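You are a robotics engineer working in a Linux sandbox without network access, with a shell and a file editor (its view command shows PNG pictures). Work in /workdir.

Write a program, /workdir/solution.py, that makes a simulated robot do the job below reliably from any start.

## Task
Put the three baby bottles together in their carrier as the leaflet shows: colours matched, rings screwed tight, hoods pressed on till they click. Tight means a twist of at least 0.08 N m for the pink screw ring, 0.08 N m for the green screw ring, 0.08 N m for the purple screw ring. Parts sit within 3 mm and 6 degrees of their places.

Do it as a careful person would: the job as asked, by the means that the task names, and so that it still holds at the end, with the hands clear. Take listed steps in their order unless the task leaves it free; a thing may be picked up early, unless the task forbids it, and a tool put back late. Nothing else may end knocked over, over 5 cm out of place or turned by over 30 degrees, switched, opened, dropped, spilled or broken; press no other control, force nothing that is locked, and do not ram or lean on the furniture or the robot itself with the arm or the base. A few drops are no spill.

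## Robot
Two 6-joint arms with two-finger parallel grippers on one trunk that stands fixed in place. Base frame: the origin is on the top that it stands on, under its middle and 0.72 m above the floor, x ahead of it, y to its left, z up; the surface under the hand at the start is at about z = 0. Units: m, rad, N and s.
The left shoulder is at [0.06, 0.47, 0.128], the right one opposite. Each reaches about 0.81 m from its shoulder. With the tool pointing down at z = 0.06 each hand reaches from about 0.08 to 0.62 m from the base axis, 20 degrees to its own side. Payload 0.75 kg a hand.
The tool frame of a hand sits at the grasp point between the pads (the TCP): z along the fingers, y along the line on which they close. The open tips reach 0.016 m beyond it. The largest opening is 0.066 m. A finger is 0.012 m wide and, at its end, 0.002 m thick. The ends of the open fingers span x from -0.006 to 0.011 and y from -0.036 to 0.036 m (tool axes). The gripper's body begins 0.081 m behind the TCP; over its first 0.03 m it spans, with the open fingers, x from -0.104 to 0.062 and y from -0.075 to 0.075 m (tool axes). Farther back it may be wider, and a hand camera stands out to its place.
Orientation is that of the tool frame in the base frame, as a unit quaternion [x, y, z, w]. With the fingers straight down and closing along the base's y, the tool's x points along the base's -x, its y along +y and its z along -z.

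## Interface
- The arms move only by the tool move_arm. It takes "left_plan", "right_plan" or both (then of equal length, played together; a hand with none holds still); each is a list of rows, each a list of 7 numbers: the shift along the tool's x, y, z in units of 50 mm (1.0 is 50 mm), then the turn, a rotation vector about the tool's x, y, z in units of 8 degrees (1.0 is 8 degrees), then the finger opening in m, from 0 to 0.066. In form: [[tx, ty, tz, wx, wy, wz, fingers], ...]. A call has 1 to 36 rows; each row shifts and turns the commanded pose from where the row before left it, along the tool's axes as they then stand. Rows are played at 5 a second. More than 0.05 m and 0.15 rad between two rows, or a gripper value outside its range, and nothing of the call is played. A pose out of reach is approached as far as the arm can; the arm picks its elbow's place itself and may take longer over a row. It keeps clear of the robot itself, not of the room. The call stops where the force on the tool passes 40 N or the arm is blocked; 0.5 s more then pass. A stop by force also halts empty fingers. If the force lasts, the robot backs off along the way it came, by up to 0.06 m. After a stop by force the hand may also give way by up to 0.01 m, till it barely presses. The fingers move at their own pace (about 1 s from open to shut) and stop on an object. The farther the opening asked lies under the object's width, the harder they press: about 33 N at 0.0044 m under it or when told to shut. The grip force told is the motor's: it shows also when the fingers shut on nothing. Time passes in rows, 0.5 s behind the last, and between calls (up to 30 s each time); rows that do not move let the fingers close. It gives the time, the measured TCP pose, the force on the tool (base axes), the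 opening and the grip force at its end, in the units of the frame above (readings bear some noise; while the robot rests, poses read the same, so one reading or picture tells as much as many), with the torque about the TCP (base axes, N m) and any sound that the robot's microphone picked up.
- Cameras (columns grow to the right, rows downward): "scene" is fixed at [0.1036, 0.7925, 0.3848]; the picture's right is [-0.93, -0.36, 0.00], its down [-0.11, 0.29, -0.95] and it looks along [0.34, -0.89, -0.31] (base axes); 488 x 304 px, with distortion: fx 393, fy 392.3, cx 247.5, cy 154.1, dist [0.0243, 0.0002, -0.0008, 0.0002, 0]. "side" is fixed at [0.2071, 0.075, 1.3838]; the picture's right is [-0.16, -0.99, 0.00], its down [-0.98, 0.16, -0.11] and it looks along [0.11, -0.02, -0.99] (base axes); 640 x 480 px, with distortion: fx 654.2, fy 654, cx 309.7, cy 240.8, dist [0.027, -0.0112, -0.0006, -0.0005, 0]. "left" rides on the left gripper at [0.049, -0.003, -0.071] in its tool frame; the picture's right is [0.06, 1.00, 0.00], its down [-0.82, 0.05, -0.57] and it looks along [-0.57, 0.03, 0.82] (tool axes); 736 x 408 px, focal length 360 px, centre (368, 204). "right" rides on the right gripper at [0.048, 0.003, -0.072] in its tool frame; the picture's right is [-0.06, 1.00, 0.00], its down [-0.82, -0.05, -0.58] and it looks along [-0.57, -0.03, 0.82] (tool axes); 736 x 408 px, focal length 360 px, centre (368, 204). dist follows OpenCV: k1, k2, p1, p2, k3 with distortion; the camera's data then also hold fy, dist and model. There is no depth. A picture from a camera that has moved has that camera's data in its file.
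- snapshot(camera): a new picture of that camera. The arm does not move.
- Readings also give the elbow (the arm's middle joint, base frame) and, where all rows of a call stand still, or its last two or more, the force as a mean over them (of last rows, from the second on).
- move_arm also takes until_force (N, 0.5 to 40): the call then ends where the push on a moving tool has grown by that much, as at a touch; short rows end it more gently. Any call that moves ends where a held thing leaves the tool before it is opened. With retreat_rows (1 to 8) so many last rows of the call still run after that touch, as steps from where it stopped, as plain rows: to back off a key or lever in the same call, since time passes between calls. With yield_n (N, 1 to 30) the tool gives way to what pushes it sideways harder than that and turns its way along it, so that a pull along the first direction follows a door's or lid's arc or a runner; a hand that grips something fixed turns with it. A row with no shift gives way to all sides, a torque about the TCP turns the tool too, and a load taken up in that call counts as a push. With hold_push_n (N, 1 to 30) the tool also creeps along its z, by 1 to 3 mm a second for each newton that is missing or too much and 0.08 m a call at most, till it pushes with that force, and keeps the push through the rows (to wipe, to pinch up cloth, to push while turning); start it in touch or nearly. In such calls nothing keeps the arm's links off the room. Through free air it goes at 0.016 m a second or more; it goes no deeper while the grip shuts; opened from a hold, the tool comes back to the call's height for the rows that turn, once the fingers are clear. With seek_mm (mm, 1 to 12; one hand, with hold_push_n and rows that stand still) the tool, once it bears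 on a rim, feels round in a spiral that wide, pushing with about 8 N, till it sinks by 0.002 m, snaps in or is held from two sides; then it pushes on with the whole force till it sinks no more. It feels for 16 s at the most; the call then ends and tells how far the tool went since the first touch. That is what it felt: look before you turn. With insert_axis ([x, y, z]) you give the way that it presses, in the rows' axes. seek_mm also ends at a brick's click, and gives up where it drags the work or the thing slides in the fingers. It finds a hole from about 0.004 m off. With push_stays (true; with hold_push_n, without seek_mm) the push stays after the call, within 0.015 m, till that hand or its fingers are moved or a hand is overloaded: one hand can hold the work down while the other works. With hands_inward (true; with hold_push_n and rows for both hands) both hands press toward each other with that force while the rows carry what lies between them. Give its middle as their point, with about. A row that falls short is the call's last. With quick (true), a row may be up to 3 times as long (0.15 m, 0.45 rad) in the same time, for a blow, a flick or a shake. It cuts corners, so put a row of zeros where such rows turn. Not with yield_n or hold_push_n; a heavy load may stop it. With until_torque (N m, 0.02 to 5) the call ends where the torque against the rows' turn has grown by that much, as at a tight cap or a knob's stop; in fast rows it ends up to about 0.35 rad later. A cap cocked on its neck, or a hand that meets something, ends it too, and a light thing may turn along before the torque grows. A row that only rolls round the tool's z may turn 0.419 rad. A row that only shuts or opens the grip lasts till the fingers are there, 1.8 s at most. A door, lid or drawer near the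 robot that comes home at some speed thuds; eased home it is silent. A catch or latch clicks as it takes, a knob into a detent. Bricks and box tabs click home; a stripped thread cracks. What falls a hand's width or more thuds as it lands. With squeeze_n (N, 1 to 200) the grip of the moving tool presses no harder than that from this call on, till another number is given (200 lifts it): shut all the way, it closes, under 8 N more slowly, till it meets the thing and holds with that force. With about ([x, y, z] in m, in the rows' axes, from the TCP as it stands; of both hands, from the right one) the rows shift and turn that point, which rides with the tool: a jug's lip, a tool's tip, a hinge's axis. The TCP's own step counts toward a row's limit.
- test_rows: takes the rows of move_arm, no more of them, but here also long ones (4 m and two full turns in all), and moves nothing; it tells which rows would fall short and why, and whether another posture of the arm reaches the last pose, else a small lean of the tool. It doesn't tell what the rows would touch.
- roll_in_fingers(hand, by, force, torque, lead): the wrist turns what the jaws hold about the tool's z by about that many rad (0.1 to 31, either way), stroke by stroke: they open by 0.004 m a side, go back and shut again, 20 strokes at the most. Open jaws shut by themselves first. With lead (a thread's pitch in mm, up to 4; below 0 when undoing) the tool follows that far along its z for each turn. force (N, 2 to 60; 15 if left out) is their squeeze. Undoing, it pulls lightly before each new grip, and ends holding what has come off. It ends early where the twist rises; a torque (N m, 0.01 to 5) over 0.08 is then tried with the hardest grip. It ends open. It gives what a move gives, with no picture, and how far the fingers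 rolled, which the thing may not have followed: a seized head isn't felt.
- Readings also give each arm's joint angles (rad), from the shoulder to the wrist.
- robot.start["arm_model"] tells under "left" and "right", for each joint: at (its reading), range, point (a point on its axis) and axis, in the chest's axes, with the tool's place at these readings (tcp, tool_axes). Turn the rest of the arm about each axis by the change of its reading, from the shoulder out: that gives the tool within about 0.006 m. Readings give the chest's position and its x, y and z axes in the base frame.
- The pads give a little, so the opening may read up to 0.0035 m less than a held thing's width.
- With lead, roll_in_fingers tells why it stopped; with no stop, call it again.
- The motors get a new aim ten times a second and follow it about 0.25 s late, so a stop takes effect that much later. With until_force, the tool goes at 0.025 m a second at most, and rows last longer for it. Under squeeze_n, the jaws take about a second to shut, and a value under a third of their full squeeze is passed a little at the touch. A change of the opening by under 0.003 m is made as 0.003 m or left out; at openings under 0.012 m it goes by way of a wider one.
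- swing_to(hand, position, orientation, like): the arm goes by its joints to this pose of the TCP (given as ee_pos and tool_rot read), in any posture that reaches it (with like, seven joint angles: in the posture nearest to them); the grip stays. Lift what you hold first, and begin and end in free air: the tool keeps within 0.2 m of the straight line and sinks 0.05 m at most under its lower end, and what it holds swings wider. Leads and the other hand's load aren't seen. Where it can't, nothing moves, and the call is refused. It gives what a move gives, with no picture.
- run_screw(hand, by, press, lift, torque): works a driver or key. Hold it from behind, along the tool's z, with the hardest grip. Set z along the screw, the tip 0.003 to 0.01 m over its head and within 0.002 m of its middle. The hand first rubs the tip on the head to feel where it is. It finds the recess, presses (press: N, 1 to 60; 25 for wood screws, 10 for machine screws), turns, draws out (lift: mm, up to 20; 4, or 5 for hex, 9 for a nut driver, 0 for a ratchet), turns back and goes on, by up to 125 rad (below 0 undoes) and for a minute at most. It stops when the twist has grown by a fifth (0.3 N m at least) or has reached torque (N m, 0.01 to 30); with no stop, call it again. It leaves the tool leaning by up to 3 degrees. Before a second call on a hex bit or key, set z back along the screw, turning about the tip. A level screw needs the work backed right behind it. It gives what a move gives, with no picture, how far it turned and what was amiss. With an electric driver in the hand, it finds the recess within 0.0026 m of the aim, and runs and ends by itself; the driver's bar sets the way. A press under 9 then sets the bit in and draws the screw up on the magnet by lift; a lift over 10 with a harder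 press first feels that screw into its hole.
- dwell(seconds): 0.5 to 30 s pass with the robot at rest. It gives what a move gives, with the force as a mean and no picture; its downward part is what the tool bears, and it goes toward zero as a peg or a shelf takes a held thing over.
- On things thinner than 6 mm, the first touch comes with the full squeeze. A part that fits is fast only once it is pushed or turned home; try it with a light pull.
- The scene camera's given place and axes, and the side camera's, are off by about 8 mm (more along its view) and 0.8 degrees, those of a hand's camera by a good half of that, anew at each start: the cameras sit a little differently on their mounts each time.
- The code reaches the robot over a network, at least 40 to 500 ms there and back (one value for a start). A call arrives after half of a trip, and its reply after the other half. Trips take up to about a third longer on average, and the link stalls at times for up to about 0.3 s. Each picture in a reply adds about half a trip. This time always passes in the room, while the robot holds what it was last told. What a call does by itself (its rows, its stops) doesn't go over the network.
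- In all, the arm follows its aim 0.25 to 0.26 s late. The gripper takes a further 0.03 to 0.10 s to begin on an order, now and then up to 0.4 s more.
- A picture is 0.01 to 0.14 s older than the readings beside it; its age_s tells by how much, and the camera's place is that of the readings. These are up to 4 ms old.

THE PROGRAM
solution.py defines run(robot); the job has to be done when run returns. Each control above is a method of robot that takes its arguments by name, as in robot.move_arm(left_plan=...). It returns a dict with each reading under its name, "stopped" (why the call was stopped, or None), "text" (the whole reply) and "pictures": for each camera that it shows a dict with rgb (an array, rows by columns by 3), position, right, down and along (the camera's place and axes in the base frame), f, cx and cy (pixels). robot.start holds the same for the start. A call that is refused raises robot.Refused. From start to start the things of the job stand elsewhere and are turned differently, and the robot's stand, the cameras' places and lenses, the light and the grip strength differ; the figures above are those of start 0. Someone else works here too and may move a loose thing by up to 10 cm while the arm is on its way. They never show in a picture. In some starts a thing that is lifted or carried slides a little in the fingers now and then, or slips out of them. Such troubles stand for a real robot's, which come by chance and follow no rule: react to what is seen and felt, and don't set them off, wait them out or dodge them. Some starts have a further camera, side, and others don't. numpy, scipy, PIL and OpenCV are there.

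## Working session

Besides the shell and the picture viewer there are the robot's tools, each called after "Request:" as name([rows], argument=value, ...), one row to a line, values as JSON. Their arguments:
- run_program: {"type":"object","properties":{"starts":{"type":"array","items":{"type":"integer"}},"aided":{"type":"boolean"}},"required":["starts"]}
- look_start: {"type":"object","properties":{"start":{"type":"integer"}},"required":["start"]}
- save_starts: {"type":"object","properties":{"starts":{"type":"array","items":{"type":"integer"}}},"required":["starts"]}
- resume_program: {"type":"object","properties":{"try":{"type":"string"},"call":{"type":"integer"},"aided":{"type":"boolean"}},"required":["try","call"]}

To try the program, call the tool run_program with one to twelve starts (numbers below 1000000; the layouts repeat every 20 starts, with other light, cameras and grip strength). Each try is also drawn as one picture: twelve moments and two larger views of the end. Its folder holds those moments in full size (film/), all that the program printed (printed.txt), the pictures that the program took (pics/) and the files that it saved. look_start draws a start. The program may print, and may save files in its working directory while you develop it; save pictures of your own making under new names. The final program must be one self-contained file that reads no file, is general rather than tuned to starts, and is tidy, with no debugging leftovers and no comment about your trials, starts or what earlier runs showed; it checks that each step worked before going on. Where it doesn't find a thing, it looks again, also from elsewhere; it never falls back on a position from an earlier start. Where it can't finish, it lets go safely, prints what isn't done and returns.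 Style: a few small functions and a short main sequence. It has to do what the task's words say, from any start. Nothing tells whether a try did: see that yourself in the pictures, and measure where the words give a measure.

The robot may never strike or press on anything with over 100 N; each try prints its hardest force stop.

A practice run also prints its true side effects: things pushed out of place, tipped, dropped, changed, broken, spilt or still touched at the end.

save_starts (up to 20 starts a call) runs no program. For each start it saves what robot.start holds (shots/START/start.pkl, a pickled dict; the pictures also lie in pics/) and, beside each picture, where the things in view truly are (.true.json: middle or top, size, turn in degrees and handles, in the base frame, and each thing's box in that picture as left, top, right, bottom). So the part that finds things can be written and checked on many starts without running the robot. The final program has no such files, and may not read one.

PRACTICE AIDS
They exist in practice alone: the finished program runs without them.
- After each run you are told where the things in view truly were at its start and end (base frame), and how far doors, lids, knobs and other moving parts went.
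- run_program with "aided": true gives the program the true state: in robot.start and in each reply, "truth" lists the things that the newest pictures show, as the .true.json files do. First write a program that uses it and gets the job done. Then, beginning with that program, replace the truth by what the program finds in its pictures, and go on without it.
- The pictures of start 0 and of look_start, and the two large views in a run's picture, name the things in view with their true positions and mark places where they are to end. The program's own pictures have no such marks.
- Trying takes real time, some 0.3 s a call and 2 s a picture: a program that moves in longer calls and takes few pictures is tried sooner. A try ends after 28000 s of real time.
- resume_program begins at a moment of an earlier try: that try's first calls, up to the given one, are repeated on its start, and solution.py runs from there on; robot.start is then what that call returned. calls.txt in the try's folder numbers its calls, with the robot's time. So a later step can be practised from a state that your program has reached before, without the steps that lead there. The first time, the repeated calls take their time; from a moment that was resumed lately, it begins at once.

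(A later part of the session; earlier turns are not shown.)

```bash
cd /workdir/w; cat src/30_arm.py src/40_calib.py
```

```text
# ---------------------------------------------------------------- arms

UPPER_ARM, FOREARM, HAND = np.array([0.05955, 0, 0.3]), 0.3, 0.1997
FINGERS_DOWN = np.diag([-1.0, 1, -1])
JOINT_LOW = np.array([-3.0, -1.75, 0.27, -2.2, 0.2, -2.95])
JOINT_HIGH = np.array([3.0, 1.19, 2.95, 2.2, 2.15, 2.95])
STIFFNESS = np.array([43, 265, 227, 78, 37, 10.4])
WRIST, ELBOW_AND_WRIST, SHOULDER_AND_WRIST = [3, 4], [2, 3, 4], [1, 3, 4]
# Calibration: joint offsets (6), shift (3) and tilt (2) of the arm's foot, shift (3) and turn (3) of its camera.
CALIBRATION_SPREAD = np.r_[0.015, 0.01, 0.01, 0.04, 0.04, 0.03, 0.006, 0.006, 0.003, 0.006, 0.006, [0.006] * 3, [0.01] * 3]


def picture_axes(picture):
    return Rotation.from_matrix(np.column_stack([picture["right"], picture["down"], picture["along"]])).as_matrix()


class Arm:
    """One arm: its kinematics, what its readings mean in truth, and its motion against joint friction."""

    def __init__(self, robot, side):
        self.robot, self.side = robot, side
        self.mirror = np.array([-1, 1, 1, -1, 1, -1]) if side == "left" else np.ones(6)
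        self.shoulder = np.add(robot.start["chest position"], robot.start["arm_model"][side]["point"][1])
        self.calibration = np.zeros(len(CALIBRATION_SPREAD))
        self.lags = np.array([[-6.5, -33, -14, -2, -4, -3], [5, -8, -3, 1, 0, 3]]) / 1000
        self.grip, self.held, self.clicks = WIDE_OPEN, None, []
        self.read(robot.start)
        self.aim, self.force = self.joints.copy(), 0
        self.sent = None
        picture = robot.start["pictures"][side]
        model = self.nominal(np.delete(robot.start["arm_model"][side]["at"], 2) * self.mirror)
        self.given_mount = model.inverse() @ Pose(np.array(picture["position"]), picture_axes(picture))

    def nominal(self, q):
        R = spin(2, q[0]) @ spin(1, q[1])
        p = self.shoulder + R @ UPPER_ARM
        R = R @ spin(1, q[2] - np.pi / 2)
        p = p + R[:, 0] * FOREARM
        R = R @ spin(0, q[3]) @ spin(1, q[4]) @ spin(0, q[5]) @ spin(1, np.pi / 2)
        return Pose(p + R[:, 2] * HAND, R)

    def foot(self, calibration):
        tilt = turn([*calibration[9:11], 0])
        return Pose(self.shoulder + calibration[6:9] - tilt @ self.shoulder, tilt)

    def tool_at(self, q, calibration=None):
        """Where the tool truly is at these joint readings."""
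        calibration = self.calibration if calibration is None else calibration
        return self.foot(calibration) @ self.nominal(q + calibration[:6])

    def mount(self, calibration=None):
        return self.given_mount.twisted((self.calibration if calibration is None else calibration)[11:])

    @property
    def tool(self):
        return self.tool_at(self.joints)

    def solve(self, tool):
        """The joint readings that truly put the tool there, or None where that is out of reach."""
        pose = self.foot(self.calibration).inverse() @ tool
        wrist, upper = pose.p - HAND * pose.axis - self.shoulder, np.linalg.norm(UPPER_ARM)
        cosine = (wrist @ wrist - upper ** 2 - FOREARM ** 2) / (2 * upper * FOREARM)
        if abs(cosine) >= 1:
            return None
        bend, kink = np.arccos(cosine), np.arctan2(UPPER_ARM[0], UPPER_ARM[2])
        waist = np.arctan2(wrist[1], wrist[0])
        lift = np.arctan2(np.hypot(*wrist[:2]), wrist[2]) - np.arctan2(FOREARM * np.sin(bend), upper + FOREARM * cosine) - kink
        rest = (spin(2, waist) @ spin(1, lift + bend + kink - np.pi / 2)).T @ pose.R @ spin(1, -np.pi / 2)
        wrist_angles = np.arctan2(rest[1, 0], -rest[2, 0]), np.arccos(np.clip(rest[0, 0], -1, 1)), np.arctan2(rest[0, 1], rest[0, 2])
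        q = np.r_[waist, lift, bend + kink, wrist_angles] - self.calibration[:6]
        return q if np.all((q > JOINT_LOW) & (q < JOINT_HIGH)) else None

    def attitude(self, point, tilt=0, roll=0, lean=0):
        """Fingers down over point, then tilted away from the shoulder, leant sideways and rolled (degrees)."""
        heading = np.arctan2(*(point - self.shoulder)[1::-1])
        tilt, roll, lean = np.radians([tilt, roll, lean])
        return spin(2, heading) @ spin(1, -tilt) @ spin(0, lean) @ FINGERS_DOWN @ spin(2, roll)

    def jacobian(self, q):
        here = self.nominal(q)
        return np.column_stack([here.twist_to(self.nominal(q + 1e-5 * step)) / 1e-5 for step in np.eye(6)])

    def read(self, reply):
        """Take in a reply; the rounded joint angles are sharpened with the finer position reading."""
        self.reply = reply
        q = np.delete(reply[f"{self.side}_joint angles"], 2) * self.mirror
        jacobian = self.jacobian(q)[:3]
        gap = reply[f"{self.side}_ee_pos"] - self.nominal(q).p
        self.joints = q + jacobian.T @ np.linalg.solve(jacobian @ jacobian.T + 0.01 * np.eye(3), gap)
        self.opening = reply[f"{self.side}_opening"]
        if any(line.startswith("heard") and ("snap" in line or "click" in line) for line in reply.get("text", "").splitlines()):
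            self.clicks.append(self.tool.p)

    def look(self):
        picture = self.robot.snapshot(camera=self.side)["pictures"][self.side]
        here, jacobian = self.nominal(self.joints), self.jacobian(self.joints)
        gap = here.twist_to(Pose(here.p, picture_axes(picture) @ self.given_mount.R.T))
        joints = self.joints + jacobian.T @ np.linalg.solve(jacobian @ jacobian.T + 0.01 * np.eye(6), gap)
        return View(picture, self, joints, self.opening)

    def span(self, a, b):
        """The size of the move between two joint poses, with turns counted as lengths."""
        twist = self.nominal(a).twist_to(self.nominal(b))
        return max(np.linalg.norm(twist[:3]), np.linalg.norm(twist[3:]) / 3.5, abs(b - a).max() / 4)

    def lag_scale(self, q):
        """The shoulder's sag and friction grow with the arm's reach."""
        pose = self.nominal(q)
        return np.r_[1, 0.2 + 1.6 * np.linalg.norm((pose.p - HAND * pose.axis / 2 - self.shoulder)[:2]), 1, 1, 1, 1]

    def led(self, q, way):
        """The aim that brings the joints to q, each coming from below (1), from above (-1) or resting (0)."""
        return q + (self.lags.mean(0) + way * (self.lags[1] - self.lags[0]) / 2) * self.lag_scale(q)

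    def take_aim(self):
        """Give the arm an absolute aim where it stands, so that relative rows have a known start."""
        self.aim, self.sent, self.force = self.led(self.joints, 0), self.led(self.joints, 0), 0
        pose, like = self.nominal(self.aim), np.insert(self.aim * self.mirror, 2, 0)
        self.read(self.robot.swing_to(hand=self.side, position=pose.p.tolist(), like=like.tolist(),
                                      orientation=Rotation.from_matrix(pose.R).as_quat().tolist()))

    def play(self, aims, force=None, **options):
        """Command these joint aims, one a row, while the downward push changes evenly to force."""
        if self.sent is None:
            self.take_aim()
        forces = np.linspace(self.force, self.force if force is None else force, len(aims) + 1)
        sent = [self.sent] + [q - push * self.jacobian(q)[2] / STIFFNESS if push else q for q, push in zip(aims, forces[1:])]
        poses = [self.nominal(self.sent)]
        for a, b in zip(sent, sent[1:]):
            count = int(self.span(a, b) / 0.04) + 1
            poses += [self.nominal(a + (b - a) * (k + 1) / count) for k in range(count)]
        steps = [a.inverse() @ b for a, b in zip(poses, poses[1:])]
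        rows = [[*map(float, np.r_[step.p / 0.05, np.degrees(rotvec(step.R)) / 8, self.grip])] for step in steps]
        self.aim, self.sent, self.force = np.array(aims[-1]), np.array(sent[-1]), forces[-1]
        for first in range(0, len(rows), 36):
            self.read(self.robot.move_arm(**{f"{self.side}_plan": rows[first:first + 36]}, **options))
            if self.reply["stopped"] or "out of reach" in self.reply["text"]:
                self.aim, self.sent, self.force = self.joints.copy(), None, 0
                break
        if self.reply["stopped"]:
            raise Trouble(f"the {self.side} arm was stopped: {self.reply['stopped']}")

    def follow(self, path, pace=0.03, force=0):
        """Run through joint waypoints, about pace metres a row, leading each joint by its known lag."""
        if self.sent is None:
            self.take_aim()
        goals = []
        for a, b in zip([self.joints, *path], path):
            rows = int(self.span(a, b) / pace) + 1
            goals += [a + (b - a) * (k + 1) / rows for k in range(rows)]
        aims, turned, way = [], self.joints, np.zeros(6)
        for goal in goals:
            moved = abs(goal - turned) > 0.0015
            way, turned = np.where(moved, np.sign(goal - turned), way), np.where(moved, goal, turned)
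            aims.append(self.led(goal, way))
        self.play(aims + aims[-1:], force)
        return way

    def glide(self, path, pace=0.03):
        """Follow a path through free air, and learn the joints' lags from where it ends."""
        way = self.follow(path, pace)
        if self.sent is not None and self.joints[2] > 0.55:
            surprise = np.clip((path[-1] - self.joints) / self.lag_scale(self.joints), -0.008, 0.008)
            self.lags += 0.3 * surprise * [way < 0, way > 0]

    def line(self, tool, step=0.012):
        """Joint waypoints of a straight move of the tool."""
        here = self.tool
        twist = here.twist_to(tool)
        count = int(max(np.linalg.norm(twist[:3]), np.linalg.norm(twist[3:]) / 5) / step) + 1
        path = [self.solve(here.twisted(twist * (k + 1) / count)) for k in range(count)]
        if path[-1] is None:
            raise Trouble(f"the {self.side} hand cannot reach {np.round(tool.p, 3)}")
        return [q for q in path if q is not None]

    def withdraw(self, offset):
        """Shift the tool by offset, or as far that way as it can reach."""
        path = list(itertools.takewhile(lambda q: q is not None, (self.solve(self.tool.shifted(offset * k / 5)) for k in range(6))))
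        if path:
            self.follow(path, 0.012)

    def nudge(self, local, point, movers=ELBOW_AND_WRIST, rows=2):
        """Move a point that rides with the tool by some millimetres with these joints alone, while friction holds the others."""
        tool, jacobian, step = self.tool, self.jacobian(self.joints), np.zeros(6)
        jacobian = (jacobian[:3] + np.cross(jacobian[3:].T, tool.R @ local).T)[:, movers]
        step[movers] = np.linalg.lstsq(jacobian, point - tool.apply(local), rcond=0.1)[0]
        aim = self.led(self.joints + step, np.where(step, np.clip(step / 0.002, -1, 1), [0, -0.3, 0, 0, 0, 0]))
        self.play([self.aim + (aim - self.aim) * (k + 1) / rows for k in range(rows)])

    def trim(self, local, point, sideways=0.0008, upward=0.0012):
        """Nudge until the point that rides with the tool is there, within these tolerances."""
        for _ in range(8):
            gap = point - self.tool.apply(local)
            if abs(gap[2]) < upward and np.hypot(*gap[:2]) < sideways:
                break
            self.nudge(local, point, WRIST if abs(gap[2]) < upward else ELBOW_AND_WRIST)

    def bear(self, force, rows=4):
        """Bear down with about this force where the tool stands, and yield to what holds it sideways."""
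        aim = self.led(self.joints, np.array([0, 0.5, 0.5, 0, 0, 0]))
        self.play([self.aim + (aim - self.aim) * (k + 1) / rows for k in range(rows)], force)

    def set_grip(self, opening, squeeze=200):
        """Open or shut the fingers, and wait until they are there or have stopped."""
        self.grip, before = opening, np.inf
        self.play([self.aim], squeeze_n=squeeze)
        while abs(self.opening - before) > 0.0005 and abs(self.opening - opening) > 0.002:
            before = self.opening
            self.wait(0.5)

    def wait(self, seconds):
        self.read(self.robot.dwell(seconds=seconds))

    @property
    def twist(self):
        """The torque that the last joint exerts about the tool's axis, its own friction included."""
        return -self.tool.axis @ self.reply[f"{self.side}_wrist_torque"]

# ---------------------------------------------------------------- calibration and survey

# Looks at the carrier: distance (m), then tilt, roll and lean of the tool (degrees).
CALIBRATION_LOOKS = [(0.36, 0, -60, 0), (0.27, 25, -80, 15), (0.22, 20, -30, -18), (0.3, 42, 0, 0), (0.2, 10, 10, 15),
                     (0.33, 20, 40, 25), (0.25, 15, 80, -10), (0.34, -5, 30, -22), (0.26, -5, -20, 5)]


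def viewpoint(arm, point, distance, tilt=0, roll=0, lean=0, off_axis=16):
    """Joints that put point in the picture's middle column, off_axis degrees from the line of the fingers."""
    sight = np.array([-np.sin(np.radians(off_axis)), 0, np.cos(np.radians(off_axis))])
    for extra in (0, 5, -8, 10, -16, 15, 20, 25, 30, 35, 40):
        R = arm.attitude(point, tilt + extra, roll, lean)
        q = arm.solve(Pose(point - R @ (sight * distance + arm.mount().p), R))
        if q is not None:
            return q
    return None


def carrier_sockets(place):
    """The sockets of a carrier at (x, y, heading)."""
    along = np.array([-np.sin(place[2]), np.cos(place[2]), 0])
    return [Thing("socket", colour, upright(np.r_[place[:2], SOCKET_FLOOR] + along * SOCKET_PITCH * k))
            for colour, k in zip(COLOURS, (1, 0, -1))]


def rim_map(view, colour, places):
    """For a socket at each place: the share of its rim in view that has its colour, less that of its surroundings."""
    angles = np.linspace(0, 2 * np.pi, 12, endpoint=False)
    circle = np.column_stack([np.cos(angles), np.sin(angles), 0 * angles])
    rims = view.project(places[:, None] + 0.028 * circle + UP * 0.026)
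    around = view.project(places[:, None] + 0.047 * circle + UP * 0.018)
    seen = view.lookup(view.free, rims)
    tint = view.tint(colour)
    return (seen * view.lookup(tint, rims)).sum(1) / 255 / (seen.sum(1) + 3) - view.lookup(tint, around).mean(1) / 255


def find_carrier(view):
    """Where one picture shows three sockets in a row: (score, (x, y, heading))."""
    step = 0.004
    x, y = np.meshgrid(np.arange(0.1, 0.62, step), np.arange(-0.45, 0.45, step), indexing="ij")
    places = np.column_stack([x.ravel(), y.ravel(), np.full(x.size, SOCKET_FLOOR)])
    pink, green, purple = (cv2.dilate(rim_map(view, colour, places).reshape(x.shape), np.ones((3, 3))) for colour in COLOURS)
    best = (-1, None)
    for heading in np.radians(np.arange(0, 360, 4)):
        shift = np.round(np.array([-np.sin(heading), np.cos(heading)]) * SOCKET_PITCH / step).astype(int)
        maps = np.array([np.roll(pink, -shift, (0, 1)), green, np.roll(purple, shift, (0, 1))])
        scores = cv2.GaussianBlur((maps.mean(0) + maps.min(0)) / 2, (0, 0), 1)
        if scores.max() > best[0]:
            best = (scores.max(), np.array([*places[scores.argmax(), :2], heading]))
    return best


def finger_edges(views):
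    """The fingers' edges in the tool frame, paired with those in the pictures' common foreground."""
    view = views[0]
    backdrop = np.log(np.percentile([v.image.mean(2) for v in views], 80, axis=0) + 5).astype(np.float32)
    pieces = [(k, t) for k, count in ((0, 20), (2, 8), (3, 30)) for t in np.linspace(0.1, 0.9, count)]
    local, ahead = (np.array([outline[k] + (outline[k + 1] - outline[k]) * (t + lead)
                              for outline in (finger_outline(view.opening, side) for side in (1, -1)) for k, t in pieces])
                    for lead in (0, 0.01))
    first = view.camera
    for window in (45, 30, 15, 6, 3, 2):
        points = view.tool.apply(local)
        pixels = view.project(points)
        normals = unit(view.project(view.tool.apply(ahead)) - pixels)[:, ::-1] * [1, -1] * -np.sign(local[:, 1:2])
        offsets = np.arange(-window - 2, window + 2.1, 0.5)
        profile = scan(backdrop, pixels, normals, offsets)
        shift, height = strongest(np.maximum(profile[:, 2:] - profile[:, :-2], 0), offsets[1:-1], window)
        pixels = pixels + normals * shift[:, None]
        keep = (height > 0.08) & np.all((pixels > 3) & (pixels < view.size - 4), 1)
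        for scale in (window, window / 2, window / 4):
            slopes = -view.slopes(points[keep], normals[keep])
            jacobian = np.hstack([slopes, np.cross(points[keep] - view.camera.p, slopes)])
            errors = misfit(view, points[keep], pixels[keep], normals[keep])
            view.camera = view.camera.twisted(robust_step(errors, jacobian, scale, first.twist_to(view.camera), CALIBRATION_SPREAD[11:]))
    view.arm.calibration[11:] = view.arm.given_mount.twist_to(view.tool.inverse() @ view.camera)
    for other in views:
        other.relocate()
    return view, local[keep], pixels[keep], normals[keep]


def socket_edges(view, place):
    """The sockets' edges in the carrier's frame, paired with those in one picture; None if they are not seen."""
    sockets = carrier_sockets(place)
    x, y = np.meshgrid(*[np.arange(-0.07, 0.071, 0.003)] * 2)
    shifts = np.column_stack([x.ravel(), y.ravel(), 0 * x.ravel()])
    shift = shifts[np.argmax(sum(rim_map(view, s.colour, s.pose.p + shifts) for s in sockets))]
    for socket in sockets:
        socket.pose = socket.pose.shifted(shift)
    fit([view], sockets, (), (0.015, 0.015, 0.015, 0.1, 0.1, 0.1), 16, 2)
    if sorted(agreement([view], socket, sockets) for socket in sockets)[1] < 0.5:
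        return None
    carrier = sockets[1].pose @ Pose(np.zeros(3), spin(2, place[2]))
    points, pixels, normals = (np.vstack(part) for part in list(zip(*[find_edges(view, s, sockets) for s in sockets])))
    return view, carrier.inverse().apply(points), pixels, normals


def calibrate(arms, place, on_sockets, on_fingers):
    """Adjust both arms' calibrations and the carrier's place so that all paired edges agree."""
    size = len(CALIBRATION_SPREAD)
    spread = np.r_[CALIBRATION_SPREAD, CALIBRATION_SPREAD, 1, 1, 1]
    state = np.r_[arms[0].calibration, arms[1].calibration, place]

    def seen_from_camera(view, on_hand, state):
        calibration = state[arms.index(view.arm) * size:][:size]
        if on_hand:
            return view.arm.mount(calibration).inverse()
        carrier = Pose(np.r_[state[-3:-1], SOCKET_FLOOR], spin(2, state[-1]))
        return (view.arm.tool_at(view.joints, calibration) @ view.arm.mount(calibration)).inverse() @ carrier

    def errors_at(state, match, on_hand):
        view, local, pixels, normals = match
        points = seen_from_camera(view, on_hand, state).apply(local)
        return ((points[:, :2] / points[:, 2:] * view.focal + view.centre - pixels) * normals).sum(1)

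    matches = [(match, False) for match in on_sockets] + [(match, True) for match in on_fingers]
    for scale in (20, 6, 2, 1, 0.5, 0.5):
        errors = np.concatenate([errors_at(state, *match) for match in matches])
        jacobian = np.column_stack([np.concatenate([errors_at(state + 1e-6 * step, *match) for match in matches]) - errors
                                    for step in np.eye(len(state))]) / 1e-6
        state = state + robust_step(errors, jacobian, scale, np.r_[state[:-3], 0, 0, 0], spread)
    arms[0].calibration, arms[1].calibration = state[:size], state[size:2 * size]
    return state[-3:], np.median(abs(errors))
```

```bash
cd /workdir/w; cat src/50_plan.py src/60_skills.py
```

```text
# ---------------------------------------------------------------- the bench and room to move

@dataclass
class Handling:
    """How one kind of part is gripped and put in."""
    grip_height: float  # of the fingertips, over the part's foot
    squeeze: float
    seat: float  # of the part's foot, over the socket's floor
    mouth: float  # how far over its seat the part may first meet an edge
    inside: float  # how far over its seat it has passed every edge
    rest: float  # how far over its seat it rests until it is screwed or pressed home
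    push: float


HANDLING = {
    "bottle": Handling(0.066, 20, 0, 0.028, 0.024, 0, 8),
    "valve": Handling(0.0175, 20, 0.0928, 0.0113, 0.0075, 0, 8),
    "teat": Handling(0.008, 5, 0.107, 0.011, 0.007, 0, 2),
    "ring": Handling(0.0065, 30, 0.0938, 0.0166, 0.008, 0.0045, 5),
    "hood": Handling(0.012, 15, 0.11, 0.0065, 0, 0.0017, 0),
}
OWN_COLOURS = {"valve": "blue", "teat": "amber"}
RELAY_COST = 2.5
FALLEN = 50  # degrees of tilt
FINGERTIP = np.array([0.0026, 0, 0.0157])
TILTS = (0, 6, 12, 18, 24, 30, -8, -16)
HEADINGS = np.radians(np.arange(0, 360, 15))
DETOURS = [(0, 0), (0, -0.25), (0.15, 0), (-0.15, 0), (0, -0.5), (0.3, -0.25), (-0.3, -0.25)]  # of the waist and the elbow


def hand_points(opening):
    """Sample points on the fingers, the gripper's body, its camera and the wrist, in the tool frame."""
    fingers = [(x, side * (opening / 2 + y), FINGERTIP[2] - back)
               for back in np.arange(0, 0.1, 0.011) for x in np.linspace(-0.004 - 0.33 * back, 0.009 + 0.18 * back, 3)
               for y in (0.1 * back, 0.003 + 0.44 * back) for side in (1, -1)]
    body = itertools.product(np.linspace(-0.104, 0.062, 8), np.linspace(-0.075, 0.075, 7), (-0.081, -0.125))
    camera = itertools.product((0.035, 0.07), (-0.022, 0, 0.022), (-0.058,))
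    wrist = itertools.product((-0.03, 0.03), (-0.03, 0.03), (-0.165, -0.21))
    return np.array([*fingers, *body, *camera, *wrist])


def hull_points(shape):
    angles = np.linspace(0, 2 * np.pi, 10, endpoint=False)
    return np.array([(shape.radius * np.cos(a), shape.radius * np.sin(a), h) for a in angles for h in np.linspace(0, shape.height, 3)])


def cylinder_gap(points, radius, height):
    side, top = np.hypot(points[..., 0], points[..., 1]) - radius, abs(points[..., 2] - height / 2) - height / 2
    return np.hypot(np.maximum(side, 0), np.maximum(top, 0)) + np.minimum(np.maximum(side, top), 0)


def grip_at(height, tilt, tip=FINGERTIP):
    """The tool's pose in a part's frame with its tip on the part's axis, tilted by so many degrees."""
    R = spin(1, -np.radians(tilt)) @ FINGERS_DOWN
    return Pose(UP * height - R @ tip, R)


def grip_on(kind, tilt):
    """The grip on a part; fingers that come from its side reach past its axis."""
    return grip_at(HANDLING[kind].grip_height, tilt, FINGERTIP - [0, 0, 0.005 * (abs(tilt) > 55)])


def headed(pose, heading):
    """The same place and axis, turned about that axis."""
    return Pose(pose.p, swing(UP, pose.axis) @ spin(2, heading))


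def backed(tool, distance, aside=0.0):
    return tool.shifted(tool.R @ [aside, 0, -distance])


def drawn_back(tool, thing):
    """The tool, drawn back along its fingers until they are clear of thing."""
    return backed(tool, (tool.apply(FINGERTIP) - thing.farthest(-tool.axis)) @ tool.axis + 0.014)


class Bench:
    """Both arms and all that is known about the things before them."""

    def __init__(self, robot):
        self.robot = robot
        self.arms = [Arm(robot, side) for side in ("left", "right")]
        self.carrier = None
        self.stacks = {}
        self.loose = []
        self.floor = MAT_TOP + SHAPES["bottle"].height
        self.busy = None
        self.setbacks = []  # the carries that have not worked out: (part's name, arm, tilt)

    @property
    def things(self):
        return self.loose + [thing for stack in self.stacks.values() for thing in stack]

    def others(self, thing):
        return [other for other in self.things if other is not thing]

    def clearance(self, tools, local, ignore=()):
        """For each tool pose, the gap between these points and all things, the leaflet and the robot's feet."""
        points = np.array([tool.apply(local) for tool in tools])
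        gaps = [cylinder_gap(points, 0.05, 1)]
        gaps += [cylinder_gap(points - arm.shoulder * [1, 1, 0], *size) for arm in self.arms for size in ((0.11, 0.03), (0.08, 0.18))]
        if self.carrier is not None:
            leaflet = (self.carrier[0] + 0.19 - points[..., 0]) * np.cos(0.5) + points[..., 2] * np.sin(0.5)
            plate = abs((points - [*self.carrier[:2], 0]) @ spin(2, self.carrier[2])) - [0.045, 0.135, SOCKET_FLOOR]
            gaps += [leaflet, plate.max(2)]
        near = np.array([tool.p for tool in tools])
        for thing in self.things:
            if thing not in ignore and np.linalg.norm(near - thing.middle, axis=1).min() < 0.28:
                gaps.append(cylinder_gap(thing.pose.inverse().apply(points), thing.shape.radius, thing.shape.height))
        return np.min(gaps, axis=(0, 2))

    def headroom(self, arm, path):
        """For each joint pose in free air, the gaps from the hand with its load to the things and to the floor."""
        local = hand_points(arm.opening)
        if arm.held:
            local = np.vstack([local, arm.held.hold.apply(hull_points(arm.held.shape))])
        tools = [arm.tool_at(q) for q in path]
        return np.column_stack([self.clearance(tools, local), [tool.apply(local)[:, 2].min() - self.floor for tool in tools]])

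    def route(self, arm, goal):
        """Joint waypoints to goal: straight if there is room, else with the shoulder raised and by a detour as far as needed."""
        start, lifts = arm.joints, (0, 0.06, 0.14, 0.25, 0.4, 0.6)
        ends, end_gaps = np.array([arm.tool_at(q).p for q in (start, goal)]), self.headroom(arm, [start, goal])
        best = (-np.inf, None)
        for (waist, elbow), (first, last) in itertools.product(DETOURS, sorted(itertools.product(lifts, repeat=2), key=sum)):
            corners = [start, start + [waist, -first, elbow, 0, 0, 0], goal + [waist, -last, elbow, 0, 0, 0], goal]
            corners[1:3] = [np.maximum(q, np.minimum(JOINT_LOW, end)) for q, end in zip(corners[1:3], (start, goal))]
            path = [a + (b - a) * t for a, b in zip(corners, corners[1:])
                    for t in np.linspace(0, 1, 2 + int(abs(b - a)[:5].max() / 0.04 + abs(b - a)[5] / 0.2))]
            from_ends = np.linalg.norm(np.array([arm.tool_at(q).p for q in path])[:, None] - ends, axis=2)
            needed = np.minimum((end_gaps + 0.25 * from_ends[..., None]).min(1), 0.03)
            spare = (self.headroom(arm, path) - needed).min()
            if spare > best[0]:
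                best = (spare, [q for q, lift in zip(corners[1:3], (first, last)) if lift or waist or elbow for _ in range(2)] + [goal])
            if spare > -0.002:
                break
        if best[0] < -0.015:
            raise Trouble(f"the {arm.side} hand has no free way to {np.round(ends[1], 3)}")
        return best[1]

    def park(self, arm):
        point = arm.shoulder + [0.2, 0, 0.16]
        arm.glide(self.route(arm, arm.solve(Pose(point, arm.attitude(point)))), 0.035)

    def travel(self, arm, goal):
        """Move one arm through free air, with the other one out of its way."""
        if goal is None:
            raise Trouble(f"the {arm.side} hand cannot get there")
        if self.busy is not arm:
            self.park(self.arms[arm is self.arms[0]])
            self.busy = arm
        arm.glide(self.route(arm, goal), 0.025 if arm.held else 0.035)

    def grip_cost(self, arm, thing, tool, rise):
        """How awkward it is to grip or leave thing with this tool pose and carry it rise upward; inf if impossible."""
        tools = [tool, tool.shifted(UP * rise), drawn_back(tool, thing)]
        joints = [arm.solve(each) for each in tools]
        if any(q is None or q[2] < 0.42 or q[4] < 0.35 or abs(q[5]) > 2.7 for q in joints):
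            return np.inf
        local = hand_points(WIDE_OPEN)
        gap, over_floor = self.clearance(tools, local, [thing, *self.stack_under(thing)]).min(), tool.apply(local)[:, 2].min()
        if gap < 0.004 or over_floor < 0.003:
            return np.inf
        stretch = max(0.7 - min(q[2] for q in joints), 0)
        return 100 * max(0.02 - gap, 0) + 100 * max(0.01 - over_floor, 0) + 3 * stretch + 0.15 * abs(joints[0][5]) + 0.3 * abs(joints[0][3])

    def stack_under(self, thing):
        return [part for stack in self.stacks.values() for part in stack
                if np.linalg.norm((stack[0].pose.p - thing.pose.p)[:2]) < 0.02]

    def best_heading(self, arm, thing, hold, rise):
        """The cheapest turn of thing about its axis when the tool holds it like this: (cost, tool pose)."""
        tools = [headed(thing.pose, heading) @ hold for heading in HEADINGS]
        return min(((self.grip_cost(arm, thing, tool, rise), tool) for tool in tools), key=lambda option: option[0])

    def rise_over(self, thing):
        """How far over its place thing is carried, to pass over what it is put onto."""
        tops = [part.point(part.shape.height)[2] for part in self.stack_under(thing) if part is not thing]
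        return max([thing.pose.p[2] + 0.015, *tops]) + 0.012 - thing.pose.p[2]

    def best_carry(self, thing, place, arms, tilts=TILTS):
        """The cheapest way for one arm to take thing to place: (cost, arm, tilt)."""
        goal, options = replace(thing, pose=place), [(np.inf, None, 0)]
        for arm, tilt in itertools.product(arms, tilts):
            cost = ((abs(tilt) - tilts[0]) / 18) ** 2 + self.setbacks.count((thing.name, arm, tilt))
            for end in (goal, thing):
                if cost < min(option[0] for option in options):
                    cost += self.best_heading(arm, end, grip_on(thing.kind, tilt), self.rise_over(end))[0]
            options.append((cost, arm, tilt))
        return min(options, key=lambda option: option[0])

    def free_places(self, thing, tilt=0):
        """Poses for thing with this tilt on the mat before the carrier, roomiest first."""
        spots = [np.array([self.carrier[0] - ahead, y, MAT_TOP]) for ahead in (0.09, 0.115, 0.14) for y in np.arange(-0.12, 0.121, 0.02)]
        room = [min(np.linalg.norm((spot - other.middle)[:2]) - other.shape.radius for other in self.others(thing)) for spot in spots]
        order = np.argsort([abs(spot[1]) * 0.3 - min(gap, 0.09) for spot, gap in zip(spots, room)])
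        roomy = [spots[k] for k in order if room[k] > thing.shape.radius + 0.012][:6]
        return [thing.shape.resting(spot, tilt, heading) for spot in roomy for heading in ((90, 270, 135, 225) if tilt else (0,))]

    def righting_carry(self, thing):
        """A carry to the mat that turns a fallen thing toward upright, or else only lays it where that can be done."""
        for left in [left for left in (0, 20, 40) if thing.tilt - left < 100][:2] + [88, thing.tilt]:
            tilts = [sign * (round(thing.tilt + left) / 2 + extra) for extra in (0, 7, -7) for sign in (1, -1)]
            for place in self.free_places(thing, left):
                cost, arm, tilt = self.best_carry(thing, place, self.arms, tilts)
                if cost < np.inf:
                    return cost, arm, tilt, place
        raise Trouble(f"no hand can stand the {thing.name} up")

    def next_carry(self, thing, place):
        """Cost, arm, tilt and place of the next carry: straight to place, or to where the other arm can take over."""
        if thing.tilt > FALLEN:
            return self.righting_carry(thing)
        cost, arm, tilt = self.best_carry(thing, place, self.arms)
        best = (cost, arm, tilt, place)
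        if cost > RELAY_COST:
            home, taker = thing.pose, min(self.arms, key=lambda arm: np.linalg.norm(arm.shoulder - place.p))
            for relay in self.free_places(thing):
                cost, arm, tilt = self.best_carry(thing, relay, self.arms)
                thing.pose = relay
                cost += RELAY_COST + self.best_carry(thing, place, [taker])[0]
                thing.pose = home
                best = min(best, (cost, arm, tilt, relay), key=lambda option: option[0])
        if best[0] == np.inf:
            raise Trouble(f"no hand can take the {thing.name} to its place")
        return best

    def seat(self, kind, colour):
        return upright(self.stacks[colour][0].pose.p + UP * HANDLING[kind].seat)

    def has_clicked(self, colour):
        """Whether a click was heard while a hand was on top of this socket's hood."""
        top = self.seat("hood", colour).p + UP * (SHAPES["hood"].height + FINGERTIP[2])
        return any(np.linalg.norm(click - top) < 0.025 for arm in self.arms for click in arm.clicks)

    def next_on(self, colour):
        """The part that this socket takes next, as it rests there before it is made fast; None if all are in."""
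        for kind, handling in HANDLING.items():
            if colour in self.lacking(kind):
                return Thing(kind, OWN_COLOURS.get(kind, colour), self.seat(kind, colour).shifted(UP * handling.rest))
        return None

    def lacking(self, kind):
        """The colours of the sockets that have no part of this kind yet."""
        return [colour for colour in COLOURS if all(part.kind != kind for part in self.stacks.get(colour, []))]

    def next_part(self, kind):
        """The loose part to fit next and its socket's colour, from the easiest pairing of parts and sockets."""
        colours, parts = self.lacking(kind), [thing for thing in self.loose if thing.kind == kind]
        costs = {(part, colour): min(self.best_carry(part, self.seat(kind, colour), self.arms)[0], 2 * RELAY_COST)
                 for part in parts for colour in colours if part.colour == colour or part.colour not in COLOURS}
        if not costs:
            raise Trouble(f"no {kind} for the {colours[0]} socket is to be seen")
        for (part, colour) in costs:
            costs[part, colour] -= 3 * RELAY_COST * (self.stacks[colour][0] in self.stack_under(part))
        pairings = [[pair for pair in zip(parts, order) if pair in costs] for order in itertools.permutations(colours)]
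        return min(min(pairings, key=lambda pairs: (-len(pairs), sum(map(costs.get, pairs)))), key=costs.get)

# ---------------------------------------------------------------- finding things

SURVEY_SPOTS = [(0.08, 0.25), (-0.03, 0.3), (-0.19, 0.27), (-0.19, 0.05)]  # ahead of the carrier and toward the arm


def look_from(bench, arm, point, *viewing):
    """A list with the picture of point from that viewpoint; empty if the arm cannot get there."""
    q = viewpoint(arm, point, *viewing)
    if q is None or bench.headroom(arm, [q]).min() < 0.005:
        return []
    bench.travel(arm, q)
    return [arm.look()]


def learn_arms(bench):
    """Find the carrier, and calibrate both arms on it. Returns the pictures taken."""
    for arm, aside in itertools.product(bench.arms, (0, 0.12, -0.12)):
        views = look_from(bench, arm, np.array([0.38, aside, 0.03]), 0.42, 20, 0, 0, 20)
        score, place = find_carrier(views[0]) if views else (0, None)
        if score > 0.4:
            break
    else:
        raise Trouble("the carrier is not to be seen")
    bench.carrier = place
    around = []
    for arm in bench.arms:
        side = np.sign(arm.shoulder[1])
        for distance, tilt, roll, lean in CALIBRATION_LOOKS:
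            views += look_from(bench, arm, np.r_[place[:2], 0.04], distance, tilt, roll * side, lean * side)
        around += look_around(bench, arm)
    on_fingers = [finger_edges([view for view in views + around if view.arm is arm]) for arm in bench.arms]
    for _ in range(2):
        on_sockets = [match for match in (socket_edges(view, place) for view in views) if match]
        place, residual = calibrate(bench.arms, place, on_sockets, on_fingers)
        for view in views + around:
            view.relocate()
    print("calibrated", len(views), len(on_sockets), residual, mm(place), [mm(a.calibration) for a in bench.arms])  # dbg
    if residual > 1 or min(sum(match[0].arm is arm for match in on_sockets) for arm in bench.arms) < 4:
        raise Trouble("the pictures of the carrier do not agree")
    bench.carrier = place
    bench.stacks = {socket.colour: [socket] for socket in carrier_sockets(place)}
    return views + around


def look_around(bench, arm, roll=0):
    side = np.sign(arm.shoulder[1])
    return [view for ahead, aside in SURVEY_SPOTS
            for view in look_from(bench, arm, np.r_[bench.carrier[:2] + [ahead, side * aside], 0.02], 0.38, -12, roll, 0, 24)]


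def on_stacks(bench, views):
    """Candidates for parts that lie on a stack without having been made fast: (agreement, thing)."""
    found = []
    for thing in filter(None, map(bench.next_on, COLOURS)):
        best = facing(views, thing)
        if best:
            fit(best, [thing], bench.things, (0.004, 0.004, 0.006, 0.15, 0.15, 0.01), 16, 8)
            found.append((agreement(best, thing, bench.things, 1.6), thing))
            print("on stack", thing.name, round(found[-1][0], 2), mm(thing.pose.p))  # dbg
    return found


def take_stock(bench, views):
    """List the loose parts anew from these pictures."""
    bench.loose = []
    wanted = [(kind, OWN_COLOURS.get(kind, colour)) for kind in HANDLING for colour in bench.lacking(kind)]
    candidates = on_stacks(bench, views)
    for fallen, least in ((False, 0.75), (True, 0.63)):
        for part in sorted(set(wanted)):
            candidates += search(views, *part, wanted.count(part), bench.things, fallen)
        for score, thing in sorted(candidates, key=lambda candidate: -candidate[0]):
            apart = all(np.linalg.norm((thing.middle - other.middle)[:2]) > 0.03 for other in bench.loose)
            if score > least and apart and (thing.kind, thing.colour) in wanted:
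                wanted.remove((thing.kind, thing.colour))
                bench.loose.append(thing)
                print("found", thing.name, round(score, 2), mm(thing.middle), deg(thing.pose.axis), fallen)  # dbg
    bench.floor = MAT_TOP
    print("missing", wanted)  # dbg
    keep("stock", bench, None, views)  # dbg


def look_again(bench, roll):
    """Survey the table and the stacks anew, keeping high enough to pass over whatever has moved."""
    views, bench.floor = [], MAT_TOP + SHAPES["bottle"].height
    for arm in sorted(bench.arms, key=lambda arm: arm is not bench.busy):
        views += look_around(bench, arm, roll) + look_from(bench, arm, np.r_[bench.carrier[:2], 0.02], 0.38, 0, roll, 0, 24)
        views += look_from(bench, arm, np.r_[bench.carrier[:2], 0.12], 0.24, 20, roll, -np.sign(arm.shoulder[1]) * 15)
    for stack in bench.stacks.values():
        while stack[-1].kind in OWN_COLOURS and agreement(facing(views, stack[-1]), stack[-1], stack[:-1], 3) < 0.08:
            stack.pop()
    take_stock(bench, views)


def look_closely(bench, arm, tool):
    """A picture from this tool pose, as a list; empty if the hand does not fit there."""
    q = arm.solve(tool)
    if q is None or bench.headroom(arm, [q]).min() < 0.004:
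        return []
    bench.travel(arm, q)
    return [arm.look()]


def side_look(bench, arm, thing):
    """A slanting picture of thing from close by, as a list; empty if the hand finds no room for it."""
    for distance, tilt, roll in itertools.product((0.17, 0.21, 0.26), (16, 4), (0, 60, -60)):
        views = look_from(bench, arm, thing.middle, distance, tilt, roll, 0, 24)
        if views:
            return views
    return []


def locate(bench, thing, views):
    """Refit thing to the pictures, searching more widely, and at last any way up, if it does not agree well at first."""
    before, others, best = thing.pose, bench.others(thing), (0, thing.pose)
    start = upright(before.p) if thing.tilt < 7 else before
    for shift, tilt, restarts in ((0.006, 0.15, 8), (0.012, 0.4, 30)):
        if best[0] < 0.75:
            thing.pose = start
            fit(views, [thing], others, (shift, shift, shift * 0.7, tilt, tilt, 0.01), 16, restarts)
            best = max(best, (agreement(views, thing, others, 2), thing.pose), key=lambda result: result[0])
    thing.pose = best[1]
    if best[0] < 0.75 and not bench.stack_under(thing):
        best = max(best, (fit_any_way_up(views, thing, others) - 0.1, thing.pose), key=lambda result: result[0])
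    thing.pose = best[1]
    print("  locate", thing.name, round(best[0], 2), mm(thing.pose.p), "moved", mm(thing.pose.p - before.p), deg(thing.pose.axis))  # dbg
    keep("locate", bench, thing, views)  # dbg
    if best[0] < 0.6:
        thing.pose = before
        raise Trouble(f"the {thing.name} is not where it was")


def look_back_at(bench, arm, thing):
    """Draw the open fingers back from thing, and see where it is."""
    arm.glide(arm.line(drawn_back(arm.tool, thing)), 0.015)
    locate(bench, thing, [arm.look()] + side_look(bench, arm, thing))
```

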